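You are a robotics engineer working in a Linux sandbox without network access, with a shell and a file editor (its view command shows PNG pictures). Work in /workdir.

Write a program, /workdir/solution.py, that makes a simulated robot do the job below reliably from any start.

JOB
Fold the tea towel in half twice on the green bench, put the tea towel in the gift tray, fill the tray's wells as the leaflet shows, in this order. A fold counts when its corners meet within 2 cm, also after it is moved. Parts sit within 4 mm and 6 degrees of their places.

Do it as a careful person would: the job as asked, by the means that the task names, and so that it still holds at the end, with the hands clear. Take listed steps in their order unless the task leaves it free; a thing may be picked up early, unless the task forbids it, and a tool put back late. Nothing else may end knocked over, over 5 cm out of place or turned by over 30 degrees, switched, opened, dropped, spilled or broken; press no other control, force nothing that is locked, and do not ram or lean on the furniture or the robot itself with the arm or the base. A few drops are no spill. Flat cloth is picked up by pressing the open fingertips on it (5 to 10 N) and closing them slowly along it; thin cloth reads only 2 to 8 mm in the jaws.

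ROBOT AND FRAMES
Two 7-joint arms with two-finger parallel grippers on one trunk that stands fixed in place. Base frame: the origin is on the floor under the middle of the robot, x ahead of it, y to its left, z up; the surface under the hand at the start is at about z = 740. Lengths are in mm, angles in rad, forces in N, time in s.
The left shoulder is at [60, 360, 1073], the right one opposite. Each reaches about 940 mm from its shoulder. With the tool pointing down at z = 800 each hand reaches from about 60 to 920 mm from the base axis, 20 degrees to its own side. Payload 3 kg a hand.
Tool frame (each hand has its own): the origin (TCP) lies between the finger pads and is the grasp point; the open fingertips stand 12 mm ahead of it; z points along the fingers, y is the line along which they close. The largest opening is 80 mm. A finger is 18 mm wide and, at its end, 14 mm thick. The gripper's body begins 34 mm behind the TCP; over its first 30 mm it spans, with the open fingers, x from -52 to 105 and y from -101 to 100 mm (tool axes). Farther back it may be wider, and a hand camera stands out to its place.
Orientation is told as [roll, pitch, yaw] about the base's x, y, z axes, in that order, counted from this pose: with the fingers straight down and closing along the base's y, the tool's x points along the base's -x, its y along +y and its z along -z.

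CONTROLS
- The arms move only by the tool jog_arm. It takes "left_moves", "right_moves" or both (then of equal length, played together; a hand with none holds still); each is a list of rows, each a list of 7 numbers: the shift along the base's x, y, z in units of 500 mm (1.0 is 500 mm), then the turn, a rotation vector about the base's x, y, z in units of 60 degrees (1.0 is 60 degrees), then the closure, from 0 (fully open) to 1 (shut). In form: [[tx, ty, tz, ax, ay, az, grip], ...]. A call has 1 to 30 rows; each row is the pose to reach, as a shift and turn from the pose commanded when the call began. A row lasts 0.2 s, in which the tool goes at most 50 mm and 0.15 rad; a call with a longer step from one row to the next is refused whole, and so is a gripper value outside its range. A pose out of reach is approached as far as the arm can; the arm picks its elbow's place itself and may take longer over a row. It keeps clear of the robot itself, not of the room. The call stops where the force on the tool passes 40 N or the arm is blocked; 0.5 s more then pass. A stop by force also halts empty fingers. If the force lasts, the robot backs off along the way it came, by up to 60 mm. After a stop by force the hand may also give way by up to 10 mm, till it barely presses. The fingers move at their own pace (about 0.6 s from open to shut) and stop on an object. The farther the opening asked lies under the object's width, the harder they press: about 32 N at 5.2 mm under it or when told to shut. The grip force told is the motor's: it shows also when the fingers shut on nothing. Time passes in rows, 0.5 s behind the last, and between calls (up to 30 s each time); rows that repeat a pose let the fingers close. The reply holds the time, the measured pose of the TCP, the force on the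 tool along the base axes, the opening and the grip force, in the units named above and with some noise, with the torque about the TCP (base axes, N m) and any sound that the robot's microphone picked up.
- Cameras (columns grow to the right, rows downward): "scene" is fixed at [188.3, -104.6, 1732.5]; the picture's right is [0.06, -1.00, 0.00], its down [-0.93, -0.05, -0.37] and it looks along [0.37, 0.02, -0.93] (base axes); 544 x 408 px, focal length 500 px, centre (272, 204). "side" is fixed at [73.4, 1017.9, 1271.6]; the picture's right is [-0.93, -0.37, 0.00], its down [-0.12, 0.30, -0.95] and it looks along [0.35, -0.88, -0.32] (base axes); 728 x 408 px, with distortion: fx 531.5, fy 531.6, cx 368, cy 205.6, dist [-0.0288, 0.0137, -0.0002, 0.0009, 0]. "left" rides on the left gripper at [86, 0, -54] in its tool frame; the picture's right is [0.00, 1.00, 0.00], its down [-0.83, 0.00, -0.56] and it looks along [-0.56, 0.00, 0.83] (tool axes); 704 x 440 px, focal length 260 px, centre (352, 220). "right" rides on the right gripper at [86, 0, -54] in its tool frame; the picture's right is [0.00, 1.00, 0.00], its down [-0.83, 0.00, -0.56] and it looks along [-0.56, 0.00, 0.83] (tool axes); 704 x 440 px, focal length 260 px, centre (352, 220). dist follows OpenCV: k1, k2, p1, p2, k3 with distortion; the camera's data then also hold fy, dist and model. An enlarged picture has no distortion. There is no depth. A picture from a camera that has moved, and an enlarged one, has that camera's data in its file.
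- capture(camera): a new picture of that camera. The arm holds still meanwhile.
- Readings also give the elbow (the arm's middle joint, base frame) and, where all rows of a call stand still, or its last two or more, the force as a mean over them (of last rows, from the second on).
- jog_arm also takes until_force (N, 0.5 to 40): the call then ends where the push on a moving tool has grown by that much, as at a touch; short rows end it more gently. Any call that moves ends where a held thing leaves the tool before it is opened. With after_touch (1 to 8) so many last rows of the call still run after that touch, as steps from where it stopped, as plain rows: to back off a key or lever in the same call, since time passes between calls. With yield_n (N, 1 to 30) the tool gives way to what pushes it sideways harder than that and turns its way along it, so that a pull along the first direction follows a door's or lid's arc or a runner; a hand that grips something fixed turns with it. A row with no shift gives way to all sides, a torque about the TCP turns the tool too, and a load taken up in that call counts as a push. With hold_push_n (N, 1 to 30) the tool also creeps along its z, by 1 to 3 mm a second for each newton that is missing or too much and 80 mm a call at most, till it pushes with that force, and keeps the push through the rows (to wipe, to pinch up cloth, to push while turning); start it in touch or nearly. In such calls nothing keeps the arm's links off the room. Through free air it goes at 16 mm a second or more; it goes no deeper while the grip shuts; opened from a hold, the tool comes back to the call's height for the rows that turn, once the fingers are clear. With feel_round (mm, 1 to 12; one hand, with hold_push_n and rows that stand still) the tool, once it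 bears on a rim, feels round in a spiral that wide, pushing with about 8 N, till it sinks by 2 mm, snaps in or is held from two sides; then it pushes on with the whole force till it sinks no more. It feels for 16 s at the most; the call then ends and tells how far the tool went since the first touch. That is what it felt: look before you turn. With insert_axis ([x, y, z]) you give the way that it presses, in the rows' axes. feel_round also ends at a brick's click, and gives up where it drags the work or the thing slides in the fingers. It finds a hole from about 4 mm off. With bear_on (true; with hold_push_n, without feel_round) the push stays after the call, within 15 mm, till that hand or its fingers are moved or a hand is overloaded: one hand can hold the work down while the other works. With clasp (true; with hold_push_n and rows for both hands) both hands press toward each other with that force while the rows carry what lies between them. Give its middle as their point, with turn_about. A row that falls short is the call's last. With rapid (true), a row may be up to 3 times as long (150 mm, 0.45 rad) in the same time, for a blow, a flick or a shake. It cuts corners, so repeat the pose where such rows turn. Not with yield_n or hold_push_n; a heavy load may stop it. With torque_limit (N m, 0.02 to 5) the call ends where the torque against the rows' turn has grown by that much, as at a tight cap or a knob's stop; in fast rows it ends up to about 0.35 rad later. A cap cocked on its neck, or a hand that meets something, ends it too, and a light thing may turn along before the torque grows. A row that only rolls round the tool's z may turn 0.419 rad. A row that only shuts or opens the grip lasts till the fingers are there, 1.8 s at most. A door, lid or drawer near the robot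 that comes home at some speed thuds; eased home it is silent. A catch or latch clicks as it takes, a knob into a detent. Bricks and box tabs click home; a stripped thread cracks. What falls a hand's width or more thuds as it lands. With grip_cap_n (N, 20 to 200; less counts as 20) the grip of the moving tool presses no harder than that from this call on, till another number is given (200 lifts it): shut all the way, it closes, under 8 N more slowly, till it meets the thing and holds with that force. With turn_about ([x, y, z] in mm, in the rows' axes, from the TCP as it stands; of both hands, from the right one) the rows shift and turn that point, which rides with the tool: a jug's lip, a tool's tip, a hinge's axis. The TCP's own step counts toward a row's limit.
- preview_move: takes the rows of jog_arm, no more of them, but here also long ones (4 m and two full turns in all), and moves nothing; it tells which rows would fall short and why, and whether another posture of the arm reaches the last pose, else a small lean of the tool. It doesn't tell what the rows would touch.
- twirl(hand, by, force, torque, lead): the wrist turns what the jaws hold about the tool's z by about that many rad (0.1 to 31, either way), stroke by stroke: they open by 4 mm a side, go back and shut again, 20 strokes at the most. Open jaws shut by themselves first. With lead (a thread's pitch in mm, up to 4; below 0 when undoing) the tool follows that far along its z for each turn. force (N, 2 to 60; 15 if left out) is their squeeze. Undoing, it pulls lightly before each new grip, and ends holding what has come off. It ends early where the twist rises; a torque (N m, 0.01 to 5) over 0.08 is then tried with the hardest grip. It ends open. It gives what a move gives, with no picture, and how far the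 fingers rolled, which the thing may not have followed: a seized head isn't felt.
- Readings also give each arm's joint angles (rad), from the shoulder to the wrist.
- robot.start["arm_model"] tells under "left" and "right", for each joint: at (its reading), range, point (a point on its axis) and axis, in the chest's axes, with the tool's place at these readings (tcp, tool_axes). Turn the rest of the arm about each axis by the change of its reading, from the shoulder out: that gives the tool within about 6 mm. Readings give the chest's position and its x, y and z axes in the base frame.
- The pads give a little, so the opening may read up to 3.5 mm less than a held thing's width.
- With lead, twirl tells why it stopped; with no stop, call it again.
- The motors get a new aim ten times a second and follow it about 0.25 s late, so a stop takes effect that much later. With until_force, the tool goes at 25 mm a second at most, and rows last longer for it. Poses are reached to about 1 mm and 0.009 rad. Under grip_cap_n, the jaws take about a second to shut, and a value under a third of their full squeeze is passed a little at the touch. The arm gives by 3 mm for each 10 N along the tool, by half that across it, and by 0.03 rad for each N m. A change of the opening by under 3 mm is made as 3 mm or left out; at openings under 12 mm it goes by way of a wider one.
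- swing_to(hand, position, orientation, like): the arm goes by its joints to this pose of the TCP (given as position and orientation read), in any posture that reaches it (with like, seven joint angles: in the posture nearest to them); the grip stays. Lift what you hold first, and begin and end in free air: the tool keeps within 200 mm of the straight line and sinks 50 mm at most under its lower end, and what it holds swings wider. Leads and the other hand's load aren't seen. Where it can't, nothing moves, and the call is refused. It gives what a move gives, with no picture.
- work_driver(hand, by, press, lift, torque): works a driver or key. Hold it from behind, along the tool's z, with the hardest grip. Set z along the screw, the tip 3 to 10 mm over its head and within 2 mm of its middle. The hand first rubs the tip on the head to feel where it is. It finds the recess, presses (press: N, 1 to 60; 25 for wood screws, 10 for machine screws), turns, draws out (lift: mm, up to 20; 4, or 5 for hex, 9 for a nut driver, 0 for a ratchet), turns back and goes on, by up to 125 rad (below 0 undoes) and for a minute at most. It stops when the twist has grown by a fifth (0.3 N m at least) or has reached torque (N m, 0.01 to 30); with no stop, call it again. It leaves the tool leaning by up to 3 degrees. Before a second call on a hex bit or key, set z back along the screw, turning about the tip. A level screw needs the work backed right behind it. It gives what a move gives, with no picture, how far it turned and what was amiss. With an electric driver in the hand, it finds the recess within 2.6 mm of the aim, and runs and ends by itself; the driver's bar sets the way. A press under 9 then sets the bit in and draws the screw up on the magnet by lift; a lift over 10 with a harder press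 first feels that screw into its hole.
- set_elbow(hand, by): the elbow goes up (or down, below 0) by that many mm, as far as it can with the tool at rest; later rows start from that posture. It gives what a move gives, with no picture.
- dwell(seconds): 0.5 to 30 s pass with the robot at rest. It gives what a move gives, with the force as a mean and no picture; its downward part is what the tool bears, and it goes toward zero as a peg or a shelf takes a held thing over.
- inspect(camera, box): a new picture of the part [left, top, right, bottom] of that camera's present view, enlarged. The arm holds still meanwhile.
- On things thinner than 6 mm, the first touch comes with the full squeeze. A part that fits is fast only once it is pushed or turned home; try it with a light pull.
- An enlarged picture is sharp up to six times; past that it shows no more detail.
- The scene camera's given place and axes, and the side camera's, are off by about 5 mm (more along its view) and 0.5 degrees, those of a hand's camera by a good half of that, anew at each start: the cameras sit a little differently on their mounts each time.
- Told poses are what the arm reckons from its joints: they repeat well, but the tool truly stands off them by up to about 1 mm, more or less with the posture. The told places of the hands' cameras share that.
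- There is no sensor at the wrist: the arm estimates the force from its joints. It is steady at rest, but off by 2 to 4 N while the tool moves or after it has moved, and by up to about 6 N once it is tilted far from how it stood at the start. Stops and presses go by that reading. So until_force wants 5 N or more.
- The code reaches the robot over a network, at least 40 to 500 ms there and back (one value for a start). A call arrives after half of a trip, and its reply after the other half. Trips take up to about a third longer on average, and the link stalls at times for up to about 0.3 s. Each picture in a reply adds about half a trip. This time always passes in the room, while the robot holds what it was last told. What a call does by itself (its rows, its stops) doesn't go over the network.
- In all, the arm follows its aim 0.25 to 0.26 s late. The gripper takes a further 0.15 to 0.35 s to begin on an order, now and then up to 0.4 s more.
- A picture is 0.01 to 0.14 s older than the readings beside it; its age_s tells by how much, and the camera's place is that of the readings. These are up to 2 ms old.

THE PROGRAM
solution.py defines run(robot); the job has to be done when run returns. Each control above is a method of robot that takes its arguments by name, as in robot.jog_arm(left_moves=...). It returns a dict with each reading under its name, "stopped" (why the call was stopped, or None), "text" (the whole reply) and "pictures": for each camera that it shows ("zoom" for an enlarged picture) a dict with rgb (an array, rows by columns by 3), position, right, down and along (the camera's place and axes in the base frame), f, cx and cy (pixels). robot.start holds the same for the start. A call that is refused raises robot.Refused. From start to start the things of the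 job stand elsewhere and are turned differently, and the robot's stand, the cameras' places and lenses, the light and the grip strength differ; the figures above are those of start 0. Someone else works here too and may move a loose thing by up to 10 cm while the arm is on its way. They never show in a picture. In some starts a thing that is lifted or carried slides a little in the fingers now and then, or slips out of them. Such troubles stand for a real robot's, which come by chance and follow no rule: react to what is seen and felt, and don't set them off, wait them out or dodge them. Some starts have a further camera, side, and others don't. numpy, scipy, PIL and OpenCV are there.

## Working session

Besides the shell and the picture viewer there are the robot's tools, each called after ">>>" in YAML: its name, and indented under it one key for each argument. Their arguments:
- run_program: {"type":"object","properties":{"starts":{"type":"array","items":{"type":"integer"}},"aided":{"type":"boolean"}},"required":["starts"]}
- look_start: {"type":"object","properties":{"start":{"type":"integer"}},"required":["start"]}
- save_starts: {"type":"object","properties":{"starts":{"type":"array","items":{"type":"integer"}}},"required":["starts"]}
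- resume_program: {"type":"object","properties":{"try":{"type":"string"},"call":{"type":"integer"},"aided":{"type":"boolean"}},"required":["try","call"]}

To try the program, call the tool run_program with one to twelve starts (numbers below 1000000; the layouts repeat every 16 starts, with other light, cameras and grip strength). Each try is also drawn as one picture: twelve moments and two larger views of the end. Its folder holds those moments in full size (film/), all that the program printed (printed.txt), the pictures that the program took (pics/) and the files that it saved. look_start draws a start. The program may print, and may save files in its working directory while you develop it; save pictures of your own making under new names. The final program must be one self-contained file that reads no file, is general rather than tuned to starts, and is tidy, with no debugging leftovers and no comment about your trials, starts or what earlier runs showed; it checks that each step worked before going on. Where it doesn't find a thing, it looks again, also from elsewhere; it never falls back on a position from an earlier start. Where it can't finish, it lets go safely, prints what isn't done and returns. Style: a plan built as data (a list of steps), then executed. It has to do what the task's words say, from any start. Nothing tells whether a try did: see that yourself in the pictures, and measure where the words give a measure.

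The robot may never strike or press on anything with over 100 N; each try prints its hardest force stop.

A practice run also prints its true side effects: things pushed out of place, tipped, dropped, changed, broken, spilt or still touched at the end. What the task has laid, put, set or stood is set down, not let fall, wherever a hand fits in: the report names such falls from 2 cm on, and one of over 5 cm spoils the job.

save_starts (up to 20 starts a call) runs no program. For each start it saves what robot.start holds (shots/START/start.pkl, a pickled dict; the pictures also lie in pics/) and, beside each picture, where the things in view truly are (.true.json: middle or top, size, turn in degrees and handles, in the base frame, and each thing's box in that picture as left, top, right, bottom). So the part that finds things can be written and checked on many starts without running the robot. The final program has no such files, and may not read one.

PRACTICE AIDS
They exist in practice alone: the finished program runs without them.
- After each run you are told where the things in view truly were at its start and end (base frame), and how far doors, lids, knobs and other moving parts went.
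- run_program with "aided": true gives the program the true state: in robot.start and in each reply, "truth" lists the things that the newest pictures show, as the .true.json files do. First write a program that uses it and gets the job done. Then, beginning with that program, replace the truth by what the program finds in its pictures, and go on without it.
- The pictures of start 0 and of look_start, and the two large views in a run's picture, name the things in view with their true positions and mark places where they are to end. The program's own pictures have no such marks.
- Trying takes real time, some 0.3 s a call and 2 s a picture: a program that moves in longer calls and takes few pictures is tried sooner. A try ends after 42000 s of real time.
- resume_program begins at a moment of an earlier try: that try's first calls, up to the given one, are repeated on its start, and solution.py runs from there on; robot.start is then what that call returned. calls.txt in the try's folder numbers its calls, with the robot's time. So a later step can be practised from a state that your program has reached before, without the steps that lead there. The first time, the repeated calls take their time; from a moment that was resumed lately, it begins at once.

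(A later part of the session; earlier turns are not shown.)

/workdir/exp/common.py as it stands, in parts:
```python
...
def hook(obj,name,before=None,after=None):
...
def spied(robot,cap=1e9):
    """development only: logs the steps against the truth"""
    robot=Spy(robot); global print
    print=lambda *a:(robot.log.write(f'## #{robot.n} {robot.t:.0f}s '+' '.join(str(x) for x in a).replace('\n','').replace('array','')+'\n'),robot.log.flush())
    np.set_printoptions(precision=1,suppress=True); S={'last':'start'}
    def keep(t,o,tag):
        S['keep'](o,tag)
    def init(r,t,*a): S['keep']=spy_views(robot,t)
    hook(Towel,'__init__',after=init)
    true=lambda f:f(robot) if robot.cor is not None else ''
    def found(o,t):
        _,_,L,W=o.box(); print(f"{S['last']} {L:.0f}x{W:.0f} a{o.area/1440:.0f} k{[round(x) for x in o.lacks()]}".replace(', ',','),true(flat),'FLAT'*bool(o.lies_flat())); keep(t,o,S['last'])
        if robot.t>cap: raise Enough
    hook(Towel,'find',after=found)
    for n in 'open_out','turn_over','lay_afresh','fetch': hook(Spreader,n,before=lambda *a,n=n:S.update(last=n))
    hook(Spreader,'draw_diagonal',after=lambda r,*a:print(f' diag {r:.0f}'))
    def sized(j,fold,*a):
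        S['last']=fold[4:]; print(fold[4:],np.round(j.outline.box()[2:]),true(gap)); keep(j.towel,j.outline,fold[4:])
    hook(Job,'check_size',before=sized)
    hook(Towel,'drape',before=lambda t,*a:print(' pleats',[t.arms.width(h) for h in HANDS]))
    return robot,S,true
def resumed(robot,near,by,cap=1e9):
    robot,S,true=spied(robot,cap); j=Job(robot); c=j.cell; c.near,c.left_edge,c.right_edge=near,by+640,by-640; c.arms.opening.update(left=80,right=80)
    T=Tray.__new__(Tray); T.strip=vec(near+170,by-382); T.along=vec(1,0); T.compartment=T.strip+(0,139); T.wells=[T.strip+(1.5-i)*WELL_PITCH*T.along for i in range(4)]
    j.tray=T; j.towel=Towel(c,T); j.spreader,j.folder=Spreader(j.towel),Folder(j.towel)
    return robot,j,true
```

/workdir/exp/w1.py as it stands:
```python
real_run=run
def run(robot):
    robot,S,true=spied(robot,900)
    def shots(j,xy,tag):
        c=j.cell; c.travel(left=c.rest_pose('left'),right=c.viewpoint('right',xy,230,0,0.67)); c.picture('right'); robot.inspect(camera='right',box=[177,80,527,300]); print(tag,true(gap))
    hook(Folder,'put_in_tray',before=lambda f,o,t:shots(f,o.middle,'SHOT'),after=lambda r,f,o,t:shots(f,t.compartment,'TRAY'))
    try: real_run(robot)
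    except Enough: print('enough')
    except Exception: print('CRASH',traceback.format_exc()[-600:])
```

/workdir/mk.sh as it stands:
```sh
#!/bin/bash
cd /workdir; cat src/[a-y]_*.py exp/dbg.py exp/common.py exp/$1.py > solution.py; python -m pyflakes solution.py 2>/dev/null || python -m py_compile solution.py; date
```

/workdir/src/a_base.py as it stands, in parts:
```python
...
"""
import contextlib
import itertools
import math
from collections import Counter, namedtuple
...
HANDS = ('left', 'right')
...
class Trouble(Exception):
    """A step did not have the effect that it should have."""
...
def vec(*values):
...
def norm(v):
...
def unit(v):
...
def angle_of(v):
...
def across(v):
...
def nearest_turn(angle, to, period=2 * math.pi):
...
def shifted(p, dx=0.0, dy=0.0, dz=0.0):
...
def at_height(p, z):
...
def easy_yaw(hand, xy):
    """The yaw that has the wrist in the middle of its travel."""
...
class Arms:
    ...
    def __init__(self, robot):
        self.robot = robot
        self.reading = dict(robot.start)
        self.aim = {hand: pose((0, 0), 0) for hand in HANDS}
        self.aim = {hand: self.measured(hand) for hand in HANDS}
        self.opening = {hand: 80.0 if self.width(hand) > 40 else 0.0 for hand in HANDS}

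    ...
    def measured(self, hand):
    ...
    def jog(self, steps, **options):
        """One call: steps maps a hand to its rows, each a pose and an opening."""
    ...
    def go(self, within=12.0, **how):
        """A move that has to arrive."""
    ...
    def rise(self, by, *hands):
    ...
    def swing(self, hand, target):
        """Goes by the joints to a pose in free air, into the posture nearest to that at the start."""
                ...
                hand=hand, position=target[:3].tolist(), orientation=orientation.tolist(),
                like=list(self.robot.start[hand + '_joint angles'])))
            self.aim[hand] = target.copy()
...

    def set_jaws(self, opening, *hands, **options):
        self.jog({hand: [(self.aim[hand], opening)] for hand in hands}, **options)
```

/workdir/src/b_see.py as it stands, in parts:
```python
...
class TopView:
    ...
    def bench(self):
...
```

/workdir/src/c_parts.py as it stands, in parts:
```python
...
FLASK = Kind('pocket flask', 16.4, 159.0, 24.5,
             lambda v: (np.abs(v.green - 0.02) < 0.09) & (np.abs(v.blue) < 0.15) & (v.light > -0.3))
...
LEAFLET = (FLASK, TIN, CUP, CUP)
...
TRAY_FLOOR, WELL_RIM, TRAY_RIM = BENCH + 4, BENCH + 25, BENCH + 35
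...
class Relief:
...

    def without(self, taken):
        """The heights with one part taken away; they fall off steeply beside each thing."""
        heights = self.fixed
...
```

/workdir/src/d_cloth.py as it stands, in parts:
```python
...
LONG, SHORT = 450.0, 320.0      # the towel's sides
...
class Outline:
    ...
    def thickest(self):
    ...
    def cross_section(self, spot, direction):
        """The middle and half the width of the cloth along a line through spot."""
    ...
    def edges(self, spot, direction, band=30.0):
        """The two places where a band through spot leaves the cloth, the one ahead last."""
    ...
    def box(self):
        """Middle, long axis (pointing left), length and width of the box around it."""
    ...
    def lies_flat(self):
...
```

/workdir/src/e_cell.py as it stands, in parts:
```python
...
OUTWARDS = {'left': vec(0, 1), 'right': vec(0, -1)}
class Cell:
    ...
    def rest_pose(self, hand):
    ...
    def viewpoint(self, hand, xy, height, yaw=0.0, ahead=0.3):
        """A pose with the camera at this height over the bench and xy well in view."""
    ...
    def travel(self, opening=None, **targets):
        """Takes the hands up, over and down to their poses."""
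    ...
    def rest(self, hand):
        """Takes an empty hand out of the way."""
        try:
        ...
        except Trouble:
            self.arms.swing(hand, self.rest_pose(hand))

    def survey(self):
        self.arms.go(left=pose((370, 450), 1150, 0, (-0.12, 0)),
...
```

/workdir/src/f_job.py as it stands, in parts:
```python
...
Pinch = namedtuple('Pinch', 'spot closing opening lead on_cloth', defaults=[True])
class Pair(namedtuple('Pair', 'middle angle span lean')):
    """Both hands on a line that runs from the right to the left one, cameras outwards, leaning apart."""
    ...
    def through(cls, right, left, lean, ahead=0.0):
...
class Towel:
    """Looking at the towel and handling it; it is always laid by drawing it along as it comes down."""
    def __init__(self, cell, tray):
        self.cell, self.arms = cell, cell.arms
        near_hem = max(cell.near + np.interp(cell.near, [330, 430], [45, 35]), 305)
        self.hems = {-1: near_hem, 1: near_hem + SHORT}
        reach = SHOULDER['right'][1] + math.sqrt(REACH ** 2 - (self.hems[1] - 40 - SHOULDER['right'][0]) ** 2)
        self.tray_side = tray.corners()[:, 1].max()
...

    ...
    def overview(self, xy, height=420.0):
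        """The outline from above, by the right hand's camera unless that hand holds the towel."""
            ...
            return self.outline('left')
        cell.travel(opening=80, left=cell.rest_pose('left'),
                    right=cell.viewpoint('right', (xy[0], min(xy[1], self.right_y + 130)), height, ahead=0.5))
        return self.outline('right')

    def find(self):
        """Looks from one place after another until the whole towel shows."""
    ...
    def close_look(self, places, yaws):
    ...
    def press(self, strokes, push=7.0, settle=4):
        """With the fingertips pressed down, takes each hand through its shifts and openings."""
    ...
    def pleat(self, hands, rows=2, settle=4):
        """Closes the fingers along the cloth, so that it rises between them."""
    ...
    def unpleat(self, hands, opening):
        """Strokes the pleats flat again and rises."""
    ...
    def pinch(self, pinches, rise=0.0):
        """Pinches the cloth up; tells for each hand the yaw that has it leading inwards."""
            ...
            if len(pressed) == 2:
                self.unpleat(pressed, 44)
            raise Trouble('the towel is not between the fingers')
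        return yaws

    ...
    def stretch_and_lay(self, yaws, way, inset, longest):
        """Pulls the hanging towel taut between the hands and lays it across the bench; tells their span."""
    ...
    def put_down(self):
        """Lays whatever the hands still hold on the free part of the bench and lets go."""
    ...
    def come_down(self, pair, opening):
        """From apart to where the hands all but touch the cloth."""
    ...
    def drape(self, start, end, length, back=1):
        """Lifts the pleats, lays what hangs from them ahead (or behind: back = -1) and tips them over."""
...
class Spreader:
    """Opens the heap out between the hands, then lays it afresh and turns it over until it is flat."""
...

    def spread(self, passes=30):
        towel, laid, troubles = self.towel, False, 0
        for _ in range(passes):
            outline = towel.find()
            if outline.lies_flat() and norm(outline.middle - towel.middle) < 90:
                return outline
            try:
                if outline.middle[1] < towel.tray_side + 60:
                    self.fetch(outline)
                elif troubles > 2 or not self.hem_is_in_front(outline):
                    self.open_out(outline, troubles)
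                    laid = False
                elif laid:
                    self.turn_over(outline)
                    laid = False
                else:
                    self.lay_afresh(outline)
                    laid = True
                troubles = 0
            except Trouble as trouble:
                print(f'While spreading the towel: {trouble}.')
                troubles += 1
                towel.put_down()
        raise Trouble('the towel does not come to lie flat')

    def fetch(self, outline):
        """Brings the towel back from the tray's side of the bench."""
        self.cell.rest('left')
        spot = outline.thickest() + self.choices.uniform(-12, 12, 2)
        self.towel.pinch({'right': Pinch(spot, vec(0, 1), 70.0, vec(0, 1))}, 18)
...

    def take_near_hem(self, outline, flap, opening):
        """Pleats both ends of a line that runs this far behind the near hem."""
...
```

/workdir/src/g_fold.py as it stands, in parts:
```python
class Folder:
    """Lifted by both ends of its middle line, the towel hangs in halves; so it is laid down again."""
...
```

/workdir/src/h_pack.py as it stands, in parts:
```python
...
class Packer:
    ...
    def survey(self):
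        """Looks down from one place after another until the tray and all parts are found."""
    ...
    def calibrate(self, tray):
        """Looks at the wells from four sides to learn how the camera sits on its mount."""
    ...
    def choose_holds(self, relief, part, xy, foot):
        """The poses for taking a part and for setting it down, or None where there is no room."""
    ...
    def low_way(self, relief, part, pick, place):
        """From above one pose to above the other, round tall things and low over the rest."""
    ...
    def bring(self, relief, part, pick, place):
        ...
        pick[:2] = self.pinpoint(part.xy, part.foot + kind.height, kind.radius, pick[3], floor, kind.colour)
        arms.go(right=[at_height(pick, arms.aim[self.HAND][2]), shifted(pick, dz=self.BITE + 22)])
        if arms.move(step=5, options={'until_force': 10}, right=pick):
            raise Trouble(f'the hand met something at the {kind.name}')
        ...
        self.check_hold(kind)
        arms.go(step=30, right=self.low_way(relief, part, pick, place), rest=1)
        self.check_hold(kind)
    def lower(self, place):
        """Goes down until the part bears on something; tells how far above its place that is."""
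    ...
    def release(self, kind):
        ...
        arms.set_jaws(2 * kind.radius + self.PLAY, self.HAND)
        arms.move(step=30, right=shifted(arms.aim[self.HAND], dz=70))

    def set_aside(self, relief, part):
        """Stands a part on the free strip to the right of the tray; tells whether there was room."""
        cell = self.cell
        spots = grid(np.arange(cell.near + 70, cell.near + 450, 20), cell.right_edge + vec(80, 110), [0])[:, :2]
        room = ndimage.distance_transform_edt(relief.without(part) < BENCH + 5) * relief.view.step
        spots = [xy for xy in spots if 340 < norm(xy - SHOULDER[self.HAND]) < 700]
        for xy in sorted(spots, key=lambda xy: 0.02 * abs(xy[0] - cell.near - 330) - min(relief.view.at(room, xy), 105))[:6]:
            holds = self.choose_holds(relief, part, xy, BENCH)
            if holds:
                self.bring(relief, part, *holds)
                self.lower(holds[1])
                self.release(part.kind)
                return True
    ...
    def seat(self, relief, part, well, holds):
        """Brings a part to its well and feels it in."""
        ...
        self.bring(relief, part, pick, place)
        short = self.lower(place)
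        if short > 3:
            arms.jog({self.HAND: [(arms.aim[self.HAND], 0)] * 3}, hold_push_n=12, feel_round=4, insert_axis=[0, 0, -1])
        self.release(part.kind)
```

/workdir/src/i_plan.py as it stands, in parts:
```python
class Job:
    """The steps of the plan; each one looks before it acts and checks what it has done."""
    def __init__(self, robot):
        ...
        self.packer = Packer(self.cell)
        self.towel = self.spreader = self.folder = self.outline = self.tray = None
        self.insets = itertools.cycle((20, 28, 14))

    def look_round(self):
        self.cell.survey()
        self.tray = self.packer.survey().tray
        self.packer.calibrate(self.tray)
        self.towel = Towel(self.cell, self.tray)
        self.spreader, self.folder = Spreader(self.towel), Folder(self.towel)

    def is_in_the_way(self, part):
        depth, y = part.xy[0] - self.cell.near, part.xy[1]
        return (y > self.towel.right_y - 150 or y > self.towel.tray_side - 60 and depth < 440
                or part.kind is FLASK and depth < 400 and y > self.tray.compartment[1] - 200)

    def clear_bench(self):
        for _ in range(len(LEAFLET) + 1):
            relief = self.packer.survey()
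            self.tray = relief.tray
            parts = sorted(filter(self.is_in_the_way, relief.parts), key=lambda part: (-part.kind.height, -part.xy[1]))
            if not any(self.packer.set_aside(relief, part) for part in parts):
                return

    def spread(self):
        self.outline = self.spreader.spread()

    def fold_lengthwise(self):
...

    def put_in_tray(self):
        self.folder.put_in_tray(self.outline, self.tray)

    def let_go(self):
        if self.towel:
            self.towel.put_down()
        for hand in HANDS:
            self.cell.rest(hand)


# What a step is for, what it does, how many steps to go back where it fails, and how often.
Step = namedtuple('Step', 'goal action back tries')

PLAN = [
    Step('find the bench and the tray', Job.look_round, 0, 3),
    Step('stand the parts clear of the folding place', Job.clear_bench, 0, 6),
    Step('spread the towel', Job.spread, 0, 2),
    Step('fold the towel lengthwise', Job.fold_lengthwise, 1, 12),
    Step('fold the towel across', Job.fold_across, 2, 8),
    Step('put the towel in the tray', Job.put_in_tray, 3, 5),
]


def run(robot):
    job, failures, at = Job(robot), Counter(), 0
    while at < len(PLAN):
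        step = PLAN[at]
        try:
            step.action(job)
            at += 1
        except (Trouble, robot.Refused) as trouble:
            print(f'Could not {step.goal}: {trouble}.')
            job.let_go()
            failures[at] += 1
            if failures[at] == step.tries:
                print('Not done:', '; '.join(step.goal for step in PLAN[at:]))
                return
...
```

View /workdir/start0/pics/000_scene.png

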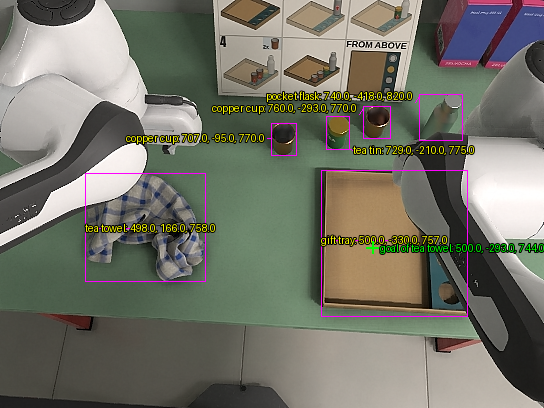

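```bash
cd /workdir && cp -r src old/src_061 && grep -h " J" runs/061_start16/log.txt | sed -e 's/F\[[^]]*\]//g' | awk 'NR%4==0' | cut -c1-170 | head -30; grep -h '^##' runs/029_start*/log.txt | grep -v survey | cut -c1-140 | sed -n 1,45p
```

```text
3 jog_arm trial>pleat>press t=318  | l [450 478 754]  w3.4 J-0.7,0.4,0.2,-0.7,-0.6 | r [461 96 754]  w2.3 J0.6,0.7,0.2,-0.3,0.2
7 jog_arm trial>pleat>press t=336  | l [438 477 754]  w5.3 J-0.6,0.4,0.2,-0.6,-0.2 | r [437 111 754]  w7.6 J0.8,0.7,0.1,-0.2,0.7
11 jog_arm trial>pleat>press t=350  | l [444 492 754]  w4.2 J-0.7,0.4,0.3,-0.7,-1.0 | r [441 97 754]  w3.8 J0.6,0.7,0.3,-0.4,-0.1
15 jog_arm trial>pleat>press t=363  | l [433 477 754]  w8.4 J-0.7,0.4,0.2,-0.6,-0.4 | r [426 114 755]  w2.7 J0.7,0.7,0.2,-0.2,0.6
19 jog_arm trial>pleat>press t=373  | l [440 481 754]  w3.0 J-0.7,0.4,0.3,-0.7,-0.9 | r [432 104 754]  w2.7 J0.6,0.7,0.2,-0.3,0.1
23 jog_arm trial>pleat>press t=388  | l [415 483 754]  w3.0 J-0.7,0.4,0.2,-0.7,0.2 | r [407 101 754]  w2.3 J0.3,0.8,0.5,-0.8,-1.7
27 jog_arm trial>pleat>press t=404  | l [438 477 754]  w3.4 J-0.8,0.4,0.3,-0.8,-0.5 | r [423 118 754]  w3.0 J0.7,0.7,0.2,-0.3,0.4
31 jog_arm trial>pleat>press t=417  | l [422 474 754]  w4.2 J-0.7,0.4,0.2,-0.8,-0.1 | r [408 114 754]  w4.9 J0.8,0.7,0.1,-0.2,0.8
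35 jog_arm trial>pleat>press t=431  | l [433 486 754]  w3.4 J-0.9,0.4,0.3,-0.9,-0.9 | r [412 101 756]  w6.5 J0.6,0.7,0.3,-0.4,0.0
39 jog_arm trial>pleat>press t=449  | l [428 476 754]  w2.7 J-0.7,0.4,0.3,-0.8,-0.3 | r [398 120 754]  w7.6 J0.8,0.7,0.2,-0.2,0.7
43 jog_arm trial>pleat>press t=459  | l [434 479 754]  w3.0 J-0.8,0.4,0.3,-0.9,-0.8 | r [402 110 754]  w2.7 J0.7,0.7,0.2,-0.3,0.2
47 jog_arm trial>pleat>press t=474  | l [410 483 754]  w4.6 J-0.8,0.4,0.3,-0.8,0.2 | r [375 113 754]  w3.0 J0.4,0.7,0.5,-0.8,-1.6
51 jog_arm trial>pleat>press t=490  | l [426 470 754]  w3.4 J-0.8,0.4,0.3,-0.9,-0.5 | r [399 118 754]  w3.0 J0.7,0.7,0.2,-0.3,0.4
55 jog_arm trial>pleat>press t=500  | l [410 472 754]  w2.3 J-0.8,0.4,0.3,-1.0,-0.0 | r [384 118 754]  w0.0 J0.8,0.7,0.1,-0.2,0.8
59 jog_arm trial>pleat>press t=514  | l [418 484 754]  w3.4 J-0.9,0.4,0.4,-1.0,-0.9 | r [393 108 754]  w0.0 J0.7,0.7,0.3,-0.4,0.1
63 jog_arm trial>pleat>press t=528  | l [409 471 754]  w7.2 J-0.8,0.4,0.3,-1.0,-0.2 | r [378 122 754]  w2.7 J0.8,0.7,0.2,-0.2,0.7
67 jog_arm trial>pleat>press t=538  | l [413 474 754]  w3.0 J-0.9,0.4,0.4,-1.0,-0.7 | r [381 114 754]  w2.3 J0.7,0.7,0.2,-0.3,0.2
71 jog_arm trial>pleat>press t=554  | l [392 478 754]  w3.4 J-1.0,0.4,0.4,-1.1,0.4 | r [352 115 754]  w2.7 J0.4,0.7,0.5,-0.8,-1.5
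## #23 mount [-0.3785, -1.2784, -0.6079, -0.0022, 0.0015, -0.0007]
## #35   holds pocket flask [620.0, -82.0, 889.0, 0.05, 0.0, 0.0] [554.0, -380.0, 893.0, -0.01, 0.0, -0.0]
## #38   pin z765 err [1.4 0.5]
## #40   pin z899 err [0.6 0.5]
## #45   lower short -0.5 w31.4
## #59   holds tea tin [730.0, -264.0, 798.7, 0.03, 0.5, 0.01] [484.0, -380.0, 802.7, -0.01, 0.5, -0.01]
## #62   pin z765 err [1.7 0.4]
## #64   pin z809 err [0.1 0.9]
## #69   lower short -0.4 w42.0
## #83   holds copper cup [718.0, -52.0, 791.0, 0.47, 0.0, 0.0] [416.0, -380.0, 795.0, -0.02, 0.0, -0.0]
## #86   pin z765 err [1.3 0.1]
## #88   pin z801 err [-0.1  0.9]
## #93   lower short 16.5 w49.6
## #108   holds copper cup [710.0, -138.0, 791.0, -0.09, -0.2, 0.02] [349.15, -380.85, 795.0, -0.04, -0.2, 0.01]
## #111   pin z765 err [ 1.5 -0.1]
## #113   pin z801 err [0.4 1.2]
## #119   lower short 0.5 w50.1
## #133 DONE
## #133 [([554.0, -383.0, 824.0], 0)]
## #133 [([486.0, -383.0, 779.0], 0)]
## #133 [([417.0, -383.0, 774.0], 0), ([350.0, -384.0, 774.0], 0)]
## #23 mount [0.0612, 0.2948, 0.0692, 0.0043, 0.0018, -0.0013]
## #35   holds copper cup [694.0, -4.0, 791.0, 0.1, 0.0, 0.0] [714.0, -562.0, 791.0, 0.04, 0.0, 0.0]
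## #38   pin z801 err [-0.9 -0.5]
## #44   lower short -0.4 w49.8
## #58   holds pocket flask [842.0, -196.0, 889.0, -0.06, 0.3, -0.02] [701.0, -381.0, 893.0, 0.0, 0.3, 0.0]
## #61   pin z765 err [ 0.3 -0. ]
## #63   pin z899 err [-0.5 -0.4]
## #68   lower short -0.1 w31.5
## #82   holds tea tin [826.0, -456.0, 798.7, 1.26, 0.15, 0.48] [632.0, -381.0, 802.7, -0.0, 0.5, -0.0]
## #85   pin z765 err [ 0.6 -0.9]
## #87   pin z809 err [-0.  -0.7]
## #93   lower short 20.8 w42.2
## #108   holds copper cup [714.0, -562.0, 791.0, 0.04, 0.0, 0.0] [565.16, -374.29, 795.0, 0.01, 0.0, 0.0]
## #111   pin z765 err [-1.7  0.2]
## #113   pin z801 err [-1.1 -0.6]
## #118   lower short -0.4 w49.8
## #132   holds copper cup [926.0, -310.0, 791.0, -0.06, 0.6, -0.03] [497.05, -373.02, 795.0, 0.01, 0.6, 0.0]
## #135   pin z765 err [-1.6  1.5]
## #137   pin z801 err [-2.  -0.3]
## #143   lower short -0.4 w48.6
## #157 DONE
## #157 [([705.0, -377.0, 824.0], 0)]
## #157 [([637.0, -375.0, 779.0], 0)]
## #157 [([501.0, -375.0, 774.0], 0), ([569.0, -376.0, 774.0], 0)]
```

```bash
cd /workdir && ls runs/051_start22 runs/051_start22/pics | head -40; tail -12 runs/051_start22/log.txt | cut -c1-200; ls runs/052_start22/pics; tail -5 runs/052_start22/log.txt | cut -c1-200; cat dev.py
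```

```text
runs/051_start22:
calls.txt
film.png
log.txt
printed.txt
solution.py
## #19 press [6.7, 7.6] 7.3 s moved [[-30, 2, 0], [-33, 1, 0], [-30, 4, 0], [-30, 5, 0]] top 778.0
20 inspect put_in_tray>pleat
21 inspect put_in_tray>pleat
22 jog_arm put_in_tray>follow>follow t=413  | l [609 -228 1023] F[-1 -0 0] w6.4 | r [610 -359 1022] F[-1 -1 -0] w7.0
      [621 -222 845] [627 -214 853] [610 -218 842] [614 -222 842] open 0.05 top 1044.0
## #22   held [6.4, 7.0] z1023 max 21 at [618.0, -219.0, 846.0] rel [[3, -3, 0], [9, 5, 8], [-8, 1, -4], [-4, -3, -4]] top 1044.0
23 jog_arm put_in_tray>follow>follow t=417  | l [414 -228 788] F[-1 -0 1] w6.4 | r [414 -358 787] F[-1 1 -1] w7.0
      [576 -219 746] [575 -217 748] [567 -232 746] [576 -221 745] open 0.2 top 807.0
## #23   held [6.4, 7.0] z788 max 17 at [574.0, -222.0, 746.0] rel [[2, 3, 0], [2, 5, 2], [-6, -10, 0], [2, 1, -1]] top 807.0
24 jog_arm put_in_tray>set_jaws t=418  | l [414 -228 788] F[-1 0 1] w40.3 | r [414 -358 787] F[-2 1 -0] w40.0
25 jog_arm put_in_tray>follow>follow t=420  | l [385 -228 863] F[-0 1 -0] w40.3 | r [384 -358 862] F[0 0 -0] w40.0
26 jog_arm put_in_tray>part>travel t=421  | l [385 -228 902] F[-1 -1 -0] w80.1 | r [384 -358 877] F[-2 -2 0] w80.1 REACH right hand out of reach, approached as far as the arm can: row 1 (row 1: joint 
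9 jog_arm  t=418  | l [380 660 1080] F[-1 -1 -1] w79.8 | r [618 134 926] F[-0 -4 0] w80.1
10 jog_arm travel t=419  | l [380 660 1080] F[-1 -1 -1] w79.8 | r [618 134 925] F[-0 -3 1] w80.1
11 jog_arm travel t=422  | l [380 660 1080] F[0 -1 -0] w79.8 | r [618 4 775] F[-0 -2 1] w80.1
12 inspect 
13 jog_arm  t=423  | l [380 660 1080] F[-0 -1 -0] w79.8 | r [617 3 925] F[-1 -1 -0] w80.1
import glob,re,os,sys,json
from common import load_pic, sheet, truth
import numpy as np, cv2
for f in sorted(glob.glob('/workdir/src/[a-y]_*.py')): exec(compile(open(f).read(),f,'exec'))
def pics(run,name=''):
    return [f for f in sorted(glob.glob(f'/workdir/runs/{run}/pics/*.png')) if name in os.path.basename(f)]
def P(f,opening=80): return Picture(load_pic(f),opening)
def rgb_top(p,v,z=742):
    at=(p.pixels(np.dstack([v.xy,np.full(v.xy.shape[:2],z)]))-0.5).clip(-9999,9999).astype(np.float32)
    return cv2.remap(np.ascontiguousarray(p.rgb),at,None,cv2.INTER_LINEAR)
def outline(im,m,c=(255,0,0)):
    im=np.ascontiguousarray(im); cs,_=cv2.findContours(m.astype(np.uint8),cv2.RETR_LIST,cv2.CHAIN_APPROX_NONE); cv2.drawContours(im,cs,-1,c,1); return im
def mark(im,v,xy,c=(255,255,0),r=3):
    i=(np.asarray(xy)[:2]-v.low)/v.step; cv2.circle(im,(int(round(i[1])),int(round(i[0]))),int(r),c,1)
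def up(im,text=''):
    im=np.ascontiguousarray(im[::-1,::-1]); cv2.putText(im,text,(3,14),0,0.45,(255,255,0)); return im
def tr(s,name): return [t for t in truth(s%16) if t['name']==name]
def pic_at(r,c):
    L=[l.split() for l in open(f'/workdir/runs/{r}/log.txt') if l[0].isdigit()]
    caps=[int(l[0]) for l in L if l[1] in('capture','inspect')]
    return [f for f in pics(r) if not os.path.basename(f).startswith('000')][caps.index(int(c))]
def bench_of(r):
    t=tr(int(r.split('start')[1]),'green bench')[0]['top']; return t[0]-365,t[1]
def dpics(s,run='028'):
    return [f for f in sorted(glob.glob(f'/workdir/data/{run}_start{s}/pics/*.png')) if not os.path.basename(f).startswith('000')]
DS=[1,2,3,5,7,8,10,11,12,14]ls: cannot access 'runs/051_start22/pics': No such file or directory
ls: cannot access 'runs/052_start22/pics': No such file or directory
```

```bash
cd /workdir && cat mock.py | head -50; ls runs/059_start0 runs/061_start16; ls runs/059_start0/pics | wc -l; df -h . | tail -1
```

```text
# offline smoke test: kinematic robot, flat painted towel that cycles through shapes
import sys,pickle,os,runpy,numpy as np,cv2,math
from scipy.spatial.transform import Rotation as Rot
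R0=np.diag([-1.,1.,-1.])
class Refused(Exception): pass
class Mock:
    Refused=Refused
    def __init__(s,shapes):
        s.start=pickle.load(open('/workdir/shots/0/start.pkl','rb')); s.t=0; s.shapes=shapes; s.k=0
        s.p={h:np.array(s.start[h+'_position'],float) for h in('left','right')}; s.R={h:R0.copy() for h in s.p}; s.w={h:80. for h in s.p}; s.hold={h:False for h in s.p}
        s.start['truth']=s.truth()
    def truth(s): return [dict(name='tea towel',own_corners=[[0,0,741]]*4,lies_open=.3,top_z=900)]+[t for t in __import__('json').load(open('/workdir/shots/0/pics/000_scene.true.json'))['things'] if t['name']!='tea towel']
    def reply(s,stopped=None):
        d=dict(time=s.t,stopped=stopped,text='',pictures={},truth=s.truth())
        for h in s.p: d.update({h+'_position':s.p[h].tolist(),h+'_orientation':Rot.from_matrix(s.R[h]@R0).as_euler('xyz').tolist(),h+'_width':s.w[h],h+'_ft_force':[0,0,0],h+'_torque':[0,0,0],h+'_finger_force':0})
        return d
    def dwell(s,seconds): return s.reply()
    def jog_arm(s,left_moves=None,right_moves=None,**k):
        if left_moves and right_moves: assert len(left_moves)==len(right_moves)
        for h,m in(('left',left_moves),('right',right_moves)):
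            if not m: continue
            assert 1<=len(m)<=30; m=np.array(m); lim=3 if k.get('rapid') else 1
            d=np.diff(np.vstack([np.zeros(3),m[:,:3]]),axis=0)*500; assert np.linalg.norm(d,axis=1).max()<=50.01*lim,d
            r=[Rot.identity()]+[Rot.from_rotvec(x*math.pi/3) for x in m[:,3:6]]
            assert max((b*a.inv()).magnitude() for a,b in zip(r,r[1:]))<=0.1501*lim
            s.p[h]=s.p[h]+m[-1,:3]*500; s.R[h]=r[-1].as_matrix()@s.R[h]; w=80*(1-m[-1,6])
            if 'hold_push_n' in k: s.p[h][2]=754
            if s.hold[h] and w>20 and h=='left': s.k+=1
            s.hold[h]=w<3; s.w[h]=max(w,3.0); n=len(m)
        s.t+=0.2*n+.5; return s.reply('touch' if 'until_force' in k else None)
    def capture(s,camera):
        if camera not in s.p: return dict(pictures={camera:s.start['pictures']['scene']},text='',stopped=None)
        R=s.R[camera]; pos=s.p[camera]+R@[86,0,-54]; ax=[R@v for v in([0,1,0],[-.8253,0,-.5646],[-.5646,0,.8253])]
        v,u=np.indices((440,704)); ray=((u-352)/260)[...,None]*ax[0]+((v-220)/260)[...,None]*ax[1]+ax[2]
        P=pos+ray*((742-pos[2])/np.minimum(ray[...,2:],-1e-3)); x,y=P[...,0],P[...,1]
        im=np.full((440,704,3),120,np.uint8); im[(x>330)&(x<1060)&(abs(y+50)<640)]=(90,115,92)
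        cx,cy,a,b,ang=s.shapes[min(s.k,len(s.shapes)-1)]; X=(x-cx)*math.cos(ang)+(y-cy)*math.sin(ang); Y=-(x-cx)*math.sin(ang)+(y-cy)*math.cos(ang)
        m=(abs(X)<a/2)&(abs(Y)<b/2); im[m]=(130,125,118); im[m&((X%40<10)|(Y%40<10))]=(70,80,120)
        return dict(pictures={camera:dict(rgb=im,position=pos,right=ax[0],down=ax[1],along=ax[2],f=260,cx=352,cy=220)},text='',stopped=None)
shapes=eval(sys.argv[1]) if len(sys.argv)>1 else [(500,200,180,300,.3),(500,300,200,400,.4),(500,300,120,350,.1),(510,330,250,450,0),(510,330,320,450,0)]
os.makedirs('/tmp/mk',exist_ok=True); os.chdir('/tmp/mk'); r=Mock(shapes)
runpy.run_path('/workdir/solution.py')['run'](r); print('mock ok',r.t)
runs/059_start0:
calls.txt
film.png
log.txt
printed.txt
solution.py

runs/061_start16:
calls.txt
film
film.png
log.txt
pics
printed.txt
solution.py
0
/dev/vda        252G  2.0G   80G   3% /ls: cannot access 'runs/059_start0/pics': No such file or directory
```

```bash
cd /workdir && python - <<'EOF'
import re
p='src/f_job.py'; s=open(p).read()
a=s.index("    def spread(self, passes=30):"); b=s.index("    def fetch(self, outline):")
s=s[:a]+'''    def spread(self, passes=30):
        towel, done, troubles = self.towel, [], 0
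        for _ in range(passes):
            outline = towel.find()
            if outline.lies_flat() and norm(outline.middle - towel.middle) < 90:
                return outline
            move = self.next_move(outline, done, troubles)
            try:
                move(outline, troubles)
                done, troubles = [] if move == self.open_out else [*done, move], 0
            except Trouble as trouble:
                print(f'While spreading the towel: {trouble}.')
                troubles += 1
                towel.put_down()
        raise Trouble('the towel does not come to lie flat')

    def next_move(self, outline, done, troubles):
        """Chooses by how the towel lies and by the moves done since it was opened out."""
        _, axis, length, width = outline.box()
        if outline.middle[1] < self.towel.tray_side + 60:
            return self.fetch
        if (troubles > 2 or len(done) > 10 or outline.area < 0.58 * LONG * SHORT or abs(axis[0]) > 0.45
                or not 395 < length < 495 or width < 195):
            return self.open_out
        if done[-1:] != [self.lay_afresh] and self.hem_is_in_front(outline):
            return self.lay_afresh
        return self.open_out if done[-2:] == [self.turn_over] * 2 else self.turn_over

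'''+s[b:]
s=s.replace('''    def fetch(self, outline):
        """Brings the towel back from the tray's side of the bench."""
        self.cell.rest('left')
        spot = outline.thickest() + self.choices.uniform(-12, 12, 2)''','''    def fetch(self, outline, troubles):
        """Brings the towel back from the tray's side of the bench."""
        self.cell.rest('left')
        spot = outline.thickest() + min(troubles, 2) * self.choices.uniform(-12, 12, 2)''')
a=s.index("    def take_near_hem(self")
s=s[:a]+'''    def near_corners(self, outline):
        return {hand: outline.tip(unit(vec(-1, 0) + 0.8 * OUTWARDS[hand])) for hand in HANDS}

    def hem_is_in_front(self, outline):
        corners = self.near_corners(outline)
        hem = corners['left'][0] - corners['right'][0]
        return (395 < norm(hem) < 475 and abs(hem[0]) < 0.45 * hem[1]
                and min(tip[0] for tip, _ in corners.values()) > self.cell.near)

    def lay_afresh(self, outline, troubles):
        """Hangs the towel from its near corners, lays it again and strokes those corners out."""
        towel, corners = self.towel, self.near_corners(outline)
        along = unit(corners['left'][0] - corners['right'][0])
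        looks = {hand: nearest_turn(angle_of(across(along)), easy_yaw(hand, tip), math.pi)
                 for hand, (tip, _) in corners.items()}
        outlines = towel.close_look({hand: tip + 40 * inwards for hand, (tip, inwards) in corners.items()}, looks)
        pinches, opening = {}, 60.0 + 4 * troubles
        for hand, (tip, inwards) in corners.items():
            tip, inwards = outlines[hand].tip(-inwards, tip, 45)
            spot, _ = outlines[hand].cross_section(tip + (opening / 2 + 19) * inwards, across(inwards))
            pinches[hand] = Pinch(spot, across(inwards), opening, along if hand == 'right' else -along)
        towel.stretch_and_lay(towel.pinch(pinches), -1, 35, 410)
        towel.press({hand: [(OUTWARDS[hand] * slide, opening - 6) for slide in np.linspace(0, 25, 7)] for hand in HANDS},
                    push=5.0, settle=3)
        self.arms.rise(50, *HANDS)

    def turn_over(self, outline, troubles):
        """Turns what is tucked under to the top, where it falls open as the towel is laid."""
        towel, (middle, axis, length, _) = self.towel, outline.box()
        spots, opening, body = [], 50.0 + 10 * troubles, SHORT - self.FLAP
        for out in -axis, axis:
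            on_line = outline.edges(middle + out * (length / 2 - 70), across(axis))[1] - self.FLAP * across(axis)
            spots.append(outline.edges(on_line, out)[1] - self.choices.uniform(18, 26) * out)
        pair = Pair.through(*spots, 0)
        towel.come_down(pair, opening)
        towel.pleat(HANDS)
        if min(self.arms.width(hand) for hand in HANDS) < 1.4:
            towel.unpleat(HANDS, opening + 4)
            raise Trouble('the towel is not between the fingers')
        end = Pair(vec(max(self.cell.near + 70, 305) + body, towel.middle[1]), math.pi / 2, pair.span, 0)
        towel.drape(pair, end, body, -1)
'''
s=s.replace('''                self.unpleat(pressed, 44)
''','''                self.unpleat(pressed, min(pinch.opening for pinch in pinches.values()))
''')
s=s.replace('''        cell.travel(opening=80, left=cell.rest_pose('left'),
                    right=cell.viewpoint('right', (xy[0], min(xy[1], self.right_y + 130)), height, ahead=0.5))
''','''        cell.travel(opening=80, left=cell.rest_pose('left'),
                    right=cell.viewpoint('right', (xy[0], min(xy[1], self.right_y + 130)), height, ahead=0.5))
        self.arms.untwist(*HANDS)
''')
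open(p,'w').write(s)

p='src/a_base.py'; s=open(p).read()
s=s.replace('''    def set_jaws(self''','''    def untwist(self, *hands):
        """Brings back elbows that have wandered to the side; the hands have to be in free air."""
        for hand in hands:
            if abs(self.reading[hand + '_joint angles'][2]) > 0.7:
                self.swing(hand, self.aim[hand])

    def set_jaws(self''')
s=s.replace("like=list(self.robot.start[hand + '_joint angles'])))","like=self.posture[hand]))")
s=s.replace('''        self.opening = {hand: 80.0''','''        self.posture = {hand: list(self.reading[hand + '_joint angles']) for hand in HANDS}
        self.opening = {hand: 80.0''')
open(p,'w').write(s)

p='src/e_cell.py'; s=open(p).read()
s=s.replace('''            self.arms.swing(hand, self.rest_pose(hand))
''','''            self.arms.swing(hand, self.rest_pose(hand))
        self.arms.untwist(hand)
''')
open(p,'w').write(s)

p='src/h_pack.py'; s=open(p).read()
s=s.replace('''        self.cell, self.arms = cell, cell.arms

    # -- looking''','''        self.cell, self.arms = cell, cell.arms
        self.errand = None      # the kind of part in hand, where it was taken and its way from there

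    # -- looking''')
s=s.replace('''        arms.go(right=[at_height(pick, arms.aim[self.HAND][2]), shifted(pick, dz=self.BITE + 22)])
''','''        way = self.low_way(relief, part, pick, place)
        self.errand = kind, pick, way
        arms.go(right=[at_height(pick, arms.aim[self.HAND][2]), shifted(pick, dz=self.BITE + 22)])
''')
s=s.replace("arms.go(step=30, right=self.low_way(relief, part, pick, place), rest=1)","arms.go(step=30, right=way, rest=1)")
s=s.replace('''        arms.move(step=30, right=shifted(arms.aim[self.HAND], dz=70))
''','''        arms.move(step=30, right=shifted(arms.aim[self.HAND], dz=70))
        self.errand = None

    def put_back(self):
        """Stands a part that is still in the hand where it was taken, and lets go."""
        if self.errand:
            kind, pick, way = self.errand
            if self.arms.holds(self.HAND):
                here = self.arms.aim[self.HAND]
                back = way[int(np.argmin([norm(p[:2] - here[:2]) for p in way]))::-1]
                self.arms.move(step=30, right=[at_height(here, max(here[2], back[0][2])), *back])
                self.lower(pick)
            self.release(kind)
''')
s=s.replace('''        short = self.lower(place)
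        if short > 3:
            arms.jog({self.HAND: [(arms.aim[self.HAND], 0)] * 3}, hold_push_n=12, feel_round=4, insert_axis=[0, 0, -1])
''','''        if self.lower(place) > 3:
            arms.jog({self.HAND: [(arms.aim[self.HAND], 0)] * 3}, hold_push_n=12, feel_round=4, insert_axis=[0, 0, -1])
        if arms.measured(self.HAND)[2] > place[2] + 13:
            raise Trouble(f'the {part.kind.name} does not go into its well')
''')
open(p,'w').write(s)

p='src/i_plan.py'; s=open(p).read()
s=s.replace('''        self.towel = self.spreader = self.folder = self.outline = self.tray = None
''','''        self.towel = self.spreader = self.folder = self.outline = self.relief = None
''')
a=s.index("    def look_round"); b=s.index("    def spread(self)")
s=s[:a]+'''    def look_round(self):
        self.cell.survey()
        self.packer.calibrate(self.take_stock().tray)

    def take_stock(self):
        self.relief = self.packer.survey()
        return self.relief

    def is_in_the_way(self, part):
        depth, y = part.xy[0] - self.cell.near, part.xy[1]
        return (y > self.towel.right_y - 150 or y > self.towel.tray_side - 60 and depth < 440
                or part.kind is FLASK and depth < 400 and y > self.relief.tray.compartment[1] - 200)

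    def clear_bench(self):
        for _ in range(len(LEAFLET) + 1):
            relief = self.take_stock()
            self.towel = Towel(self.cell, relief.tray)
            parts = sorted(filter(self.is_in_the_way, relief.parts), key=lambda part: (-part.kind.height, -part.xy[1]))
            if not any(self.packer.set_aside(relief, part) for part in parts):
                break
        self.spreader, self.folder = Spreader(self.towel), Folder(self.towel)

'''+s[b:]
a=s.index("    def put_in_tray"); b=s.index("# What a step is for")
s=s[:a]+'''    def put_in_tray(self):
        self.folder.put_in_tray(self.outline, self.take_stock().tray)
        self.take_stock()

    def fill_well(self, well):
        relief, kind = self.relief or self.take_stock(), LEAFLET[well]
        for _ in range(3):
            if relief.is_filled(well):
                return
            parts = [part for part in relief.loose_parts() if part.kind is kind]
            if not parts:
                raise Trouble(f'no {kind.name} stands on the bench')
            for part in parts:
                holds = self.packer.choose_holds(relief, part, relief.tray.wells[well], TRAY_FLOOR)
                if holds:
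                    self.packer.seat(relief, part, well, holds)
                    break
            else:
                crowd = sorted(relief.loose_parts(), key=lambda other: norm(other.xy - parts[0].xy))
                if not any(self.packer.set_aside(relief, part) for part in crowd):
                    raise Trouble(f'the hand has no room at the {kind.name}')
            relief = self.take_stock()
        if not relief.is_filled(well):
            raise Trouble(f'the {kind.name} does not stand in its well')

    def let_go(self):
        """Puts down whatever is held and takes the hands clear."""
        self.relief = None
        self.packer.put_back()
        if self.towel:
            self.towel.put_down()
        for hand in HANDS:
            self.cell.rest(hand)


'''+s[b:]
s=s.replace('''    Step('put the towel in the tray', Job.put_in_tray, 3, 5),
''','''    Step('put the towel in the tray', Job.put_in_tray, 3, 5),
    *(Step(f'stand the {kind.name} in well {well + 1}', functools.partial(Job.fill_well, well=well), 0, 6)
      for well, kind in enumerate(LEAFLET)),
    Step('take the hands clear', Job.let_go, 0, 1),
''')
open(p,'w').write(s)
p='src/a_base.py'; s=open(p).read()
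s=s.replace("import contextlib\n","import contextlib\nimport functools\n"); open(p,'w').write(s)

p='src/c_parts.py'; s=open(p).read()
s=s.replace('''    def without(self, taken):''','''    def is_filled(self, well):
        return any(self.tray.holds(part, well) for part in self.parts)

    def loose_parts(self):
        return [part for part in self.parts if not any(self.tray.holds(part, well) for well in range(len(LEAFLET)))]

    def without(self, taken):''')
open(p,'w').write(s)

p='exp/common.py'; s=open(p).read()
s=s.replace("j.tray=T; j.towel","j.tray=T; c.arms.posture={'left':[0.4,-0.089,0.093,2.143,0.009,1.087,0.489],'right':[0.021,-0.403,0.007,2.478,0.003,1.068,0.028]}; j.towel")
s=s.replace("    return robot,S,true\n","""    hook(Towel,'stretch_and_lay',before=lambda t,*a:print(' pleats',[t.arms.width(h) for h in HANDS]))
    hook(Packer,'lower',after=lambda r,k,*a:print(f' lower {k.errand[0].name} {r:.1f}'))
    hook(Packer,'survey',after=lambda r,k:len(r.parts)==4 or print('survey only',[p.kind.name for p in r.parts]))
    hook(Arms,'swing',after=lambda r,a,h,p:print('swing',h,np.round(a.reading[h+'_joint angles'],1)))
    return robot,S,true
""",1)
open(p,'w').write(s)
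p='mock.py'; s=open(p).read()
s=s.replace("h+'_finger_force':0}","h+'_finger_force':0,h+'_joint angles':[0]*7}"); open(p,'w').write(s)
EOF
cat > exp/m1.py <<'EOF'
def run(robot):
    robot,j,true=resumed(robot,330,-50); t,s=j.towel,j.spreader
    s.lay_afresh(t.find(),0); s.turn_over(t.find(),0); s.fetch(t.find(),1)
    j.spread()
EOF
./mk.sh m1 && timeout 500 python mock.py "[(510,330,300,440,0)]*7+[(510,330,320,455,0)]" ; grep '^##' /tmp/mk/log.txt | cut -c1-100; cat src/i_plan.py | sed -n '/^# What/,$p'
```

```text
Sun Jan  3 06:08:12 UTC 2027
mock ok 222.40000000000003
## #2 4s start 441x302 a92 k[2,2,2,2] N450 F450 R320 L320 z[0,0,0,0] 
## #8 18s  pleats [3.0, 3.0]
## #15 35s lay_afresh 441x300 a92 k[2,2,2,2] N450 F450 R320 L320 z[0,0,0,0] 
## #18 42s  pleats [3.0, 3.0]
## #25 56s turn_over 441x300 a92 k[2,2,2,2] N450 F450 R320 L320 z[0,0,0,0] 
## #38 87s fetch 441x300 a92 k[2,2,2,2] N450 F450 R320 L320 z[0,0,0,0] 
## #44 102s  pleats [3.0, 3.0]
## #51 118s lay_afresh 441x300 a92 k[2,2,2,2] N450 F450 R320 L320 z[0,0,0,0] 
## #54 126s  pleats [3.0, 3.0]
## #61 140s turn_over 441x300 a92 k[2,2,2,2] N450 F450 R320 L320 z[0,0,0,0] 
## #67 154s  pleats [3.0, 3.0]
## #74 170s lay_afresh 441x300 a92 k[2,2,2,2] N450 F450 R320 L320 z[0,0,0,0] 
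## #77 178s  pleats [3.0, 3.0]
## #84 192s turn_over 441x300 a92 k[2,2,2,2] N450 F450 R320 L320 z[0,0,0,0] 
## #90 206s  pleats [3.0, 3.0]
## #97 222s lay_afresh 456x320 a102 k[2,2,2,3] N450 F450 R320 L320 z[0,0,0,0] FLAT
# What a step is for, what it does, how many steps to go back where it fails, and how often.
Step = namedtuple('Step', 'goal action back tries')

PLAN = [
    Step('find the bench and the tray', Job.look_round, 0, 3),
    Step('stand the parts clear of the folding place', Job.clear_bench, 0, 6),
    Step('spread the towel', Job.spread, 0, 2),
    Step('fold the towel lengthwise', Job.fold_lengthwise, 1, 12),
    Step('fold the towel across', Job.fold_across, 2, 8),
    Step('put the towel in the tray', Job.put_in_tray, 3, 5),
    *(Step(f'stand the {kind.name} in well {well + 1}', functools.partial(Job.fill_well, well=well), 0, 6)
      for well, kind in enumerate(LEAFLET)),
    Step('take the hands clear', Job.let_go, 0, 1),
]


def run(robot):
    job, failures, at = Job(robot), Counter(), 0
    while at < len(PLAN):
        step = PLAN[at]
        try:
            step.action(job)
            at += 1
        except (Trouble, robot.Refused) as trouble:
            print(f'Could not {step.goal}: {trouble}.')
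            job.let_go()
            failures[at] += 1
            if failures[at] == step.tries:
                print('Not done:', '; '.join(step.goal for step in PLAN[at:]))
                return
            at -= step.back
    print('The job is done.')
```

```bash
cd /workdir && python - <<'EOF'
p='src/i_plan.py'; s=open(p).read()
s=s.replace('''        self.folder.put_in_tray(self.outline, self.take_stock().tray)
        self.take_stock()
''','''        self.folder.put_in_tray(self.towel.overview(self.outline.middle), self.relief.tray)
        self.relief = None
''')
s=s.replace('''    Step('put the towel in the tray', Job.put_in_tray, 3, 5),
''','''    Step('find the tray again', Job.take_stock, 0, 3),
    Step('put the towel in the tray', Job.put_in_tray, 4, 5),
''')
open(p,'w').write(s)
EOF
sed -i 's/spied(robot,900)/spied(robot,850)/' exp/w1.py; ./mk.sh w1
```

```text
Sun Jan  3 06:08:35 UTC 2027
```

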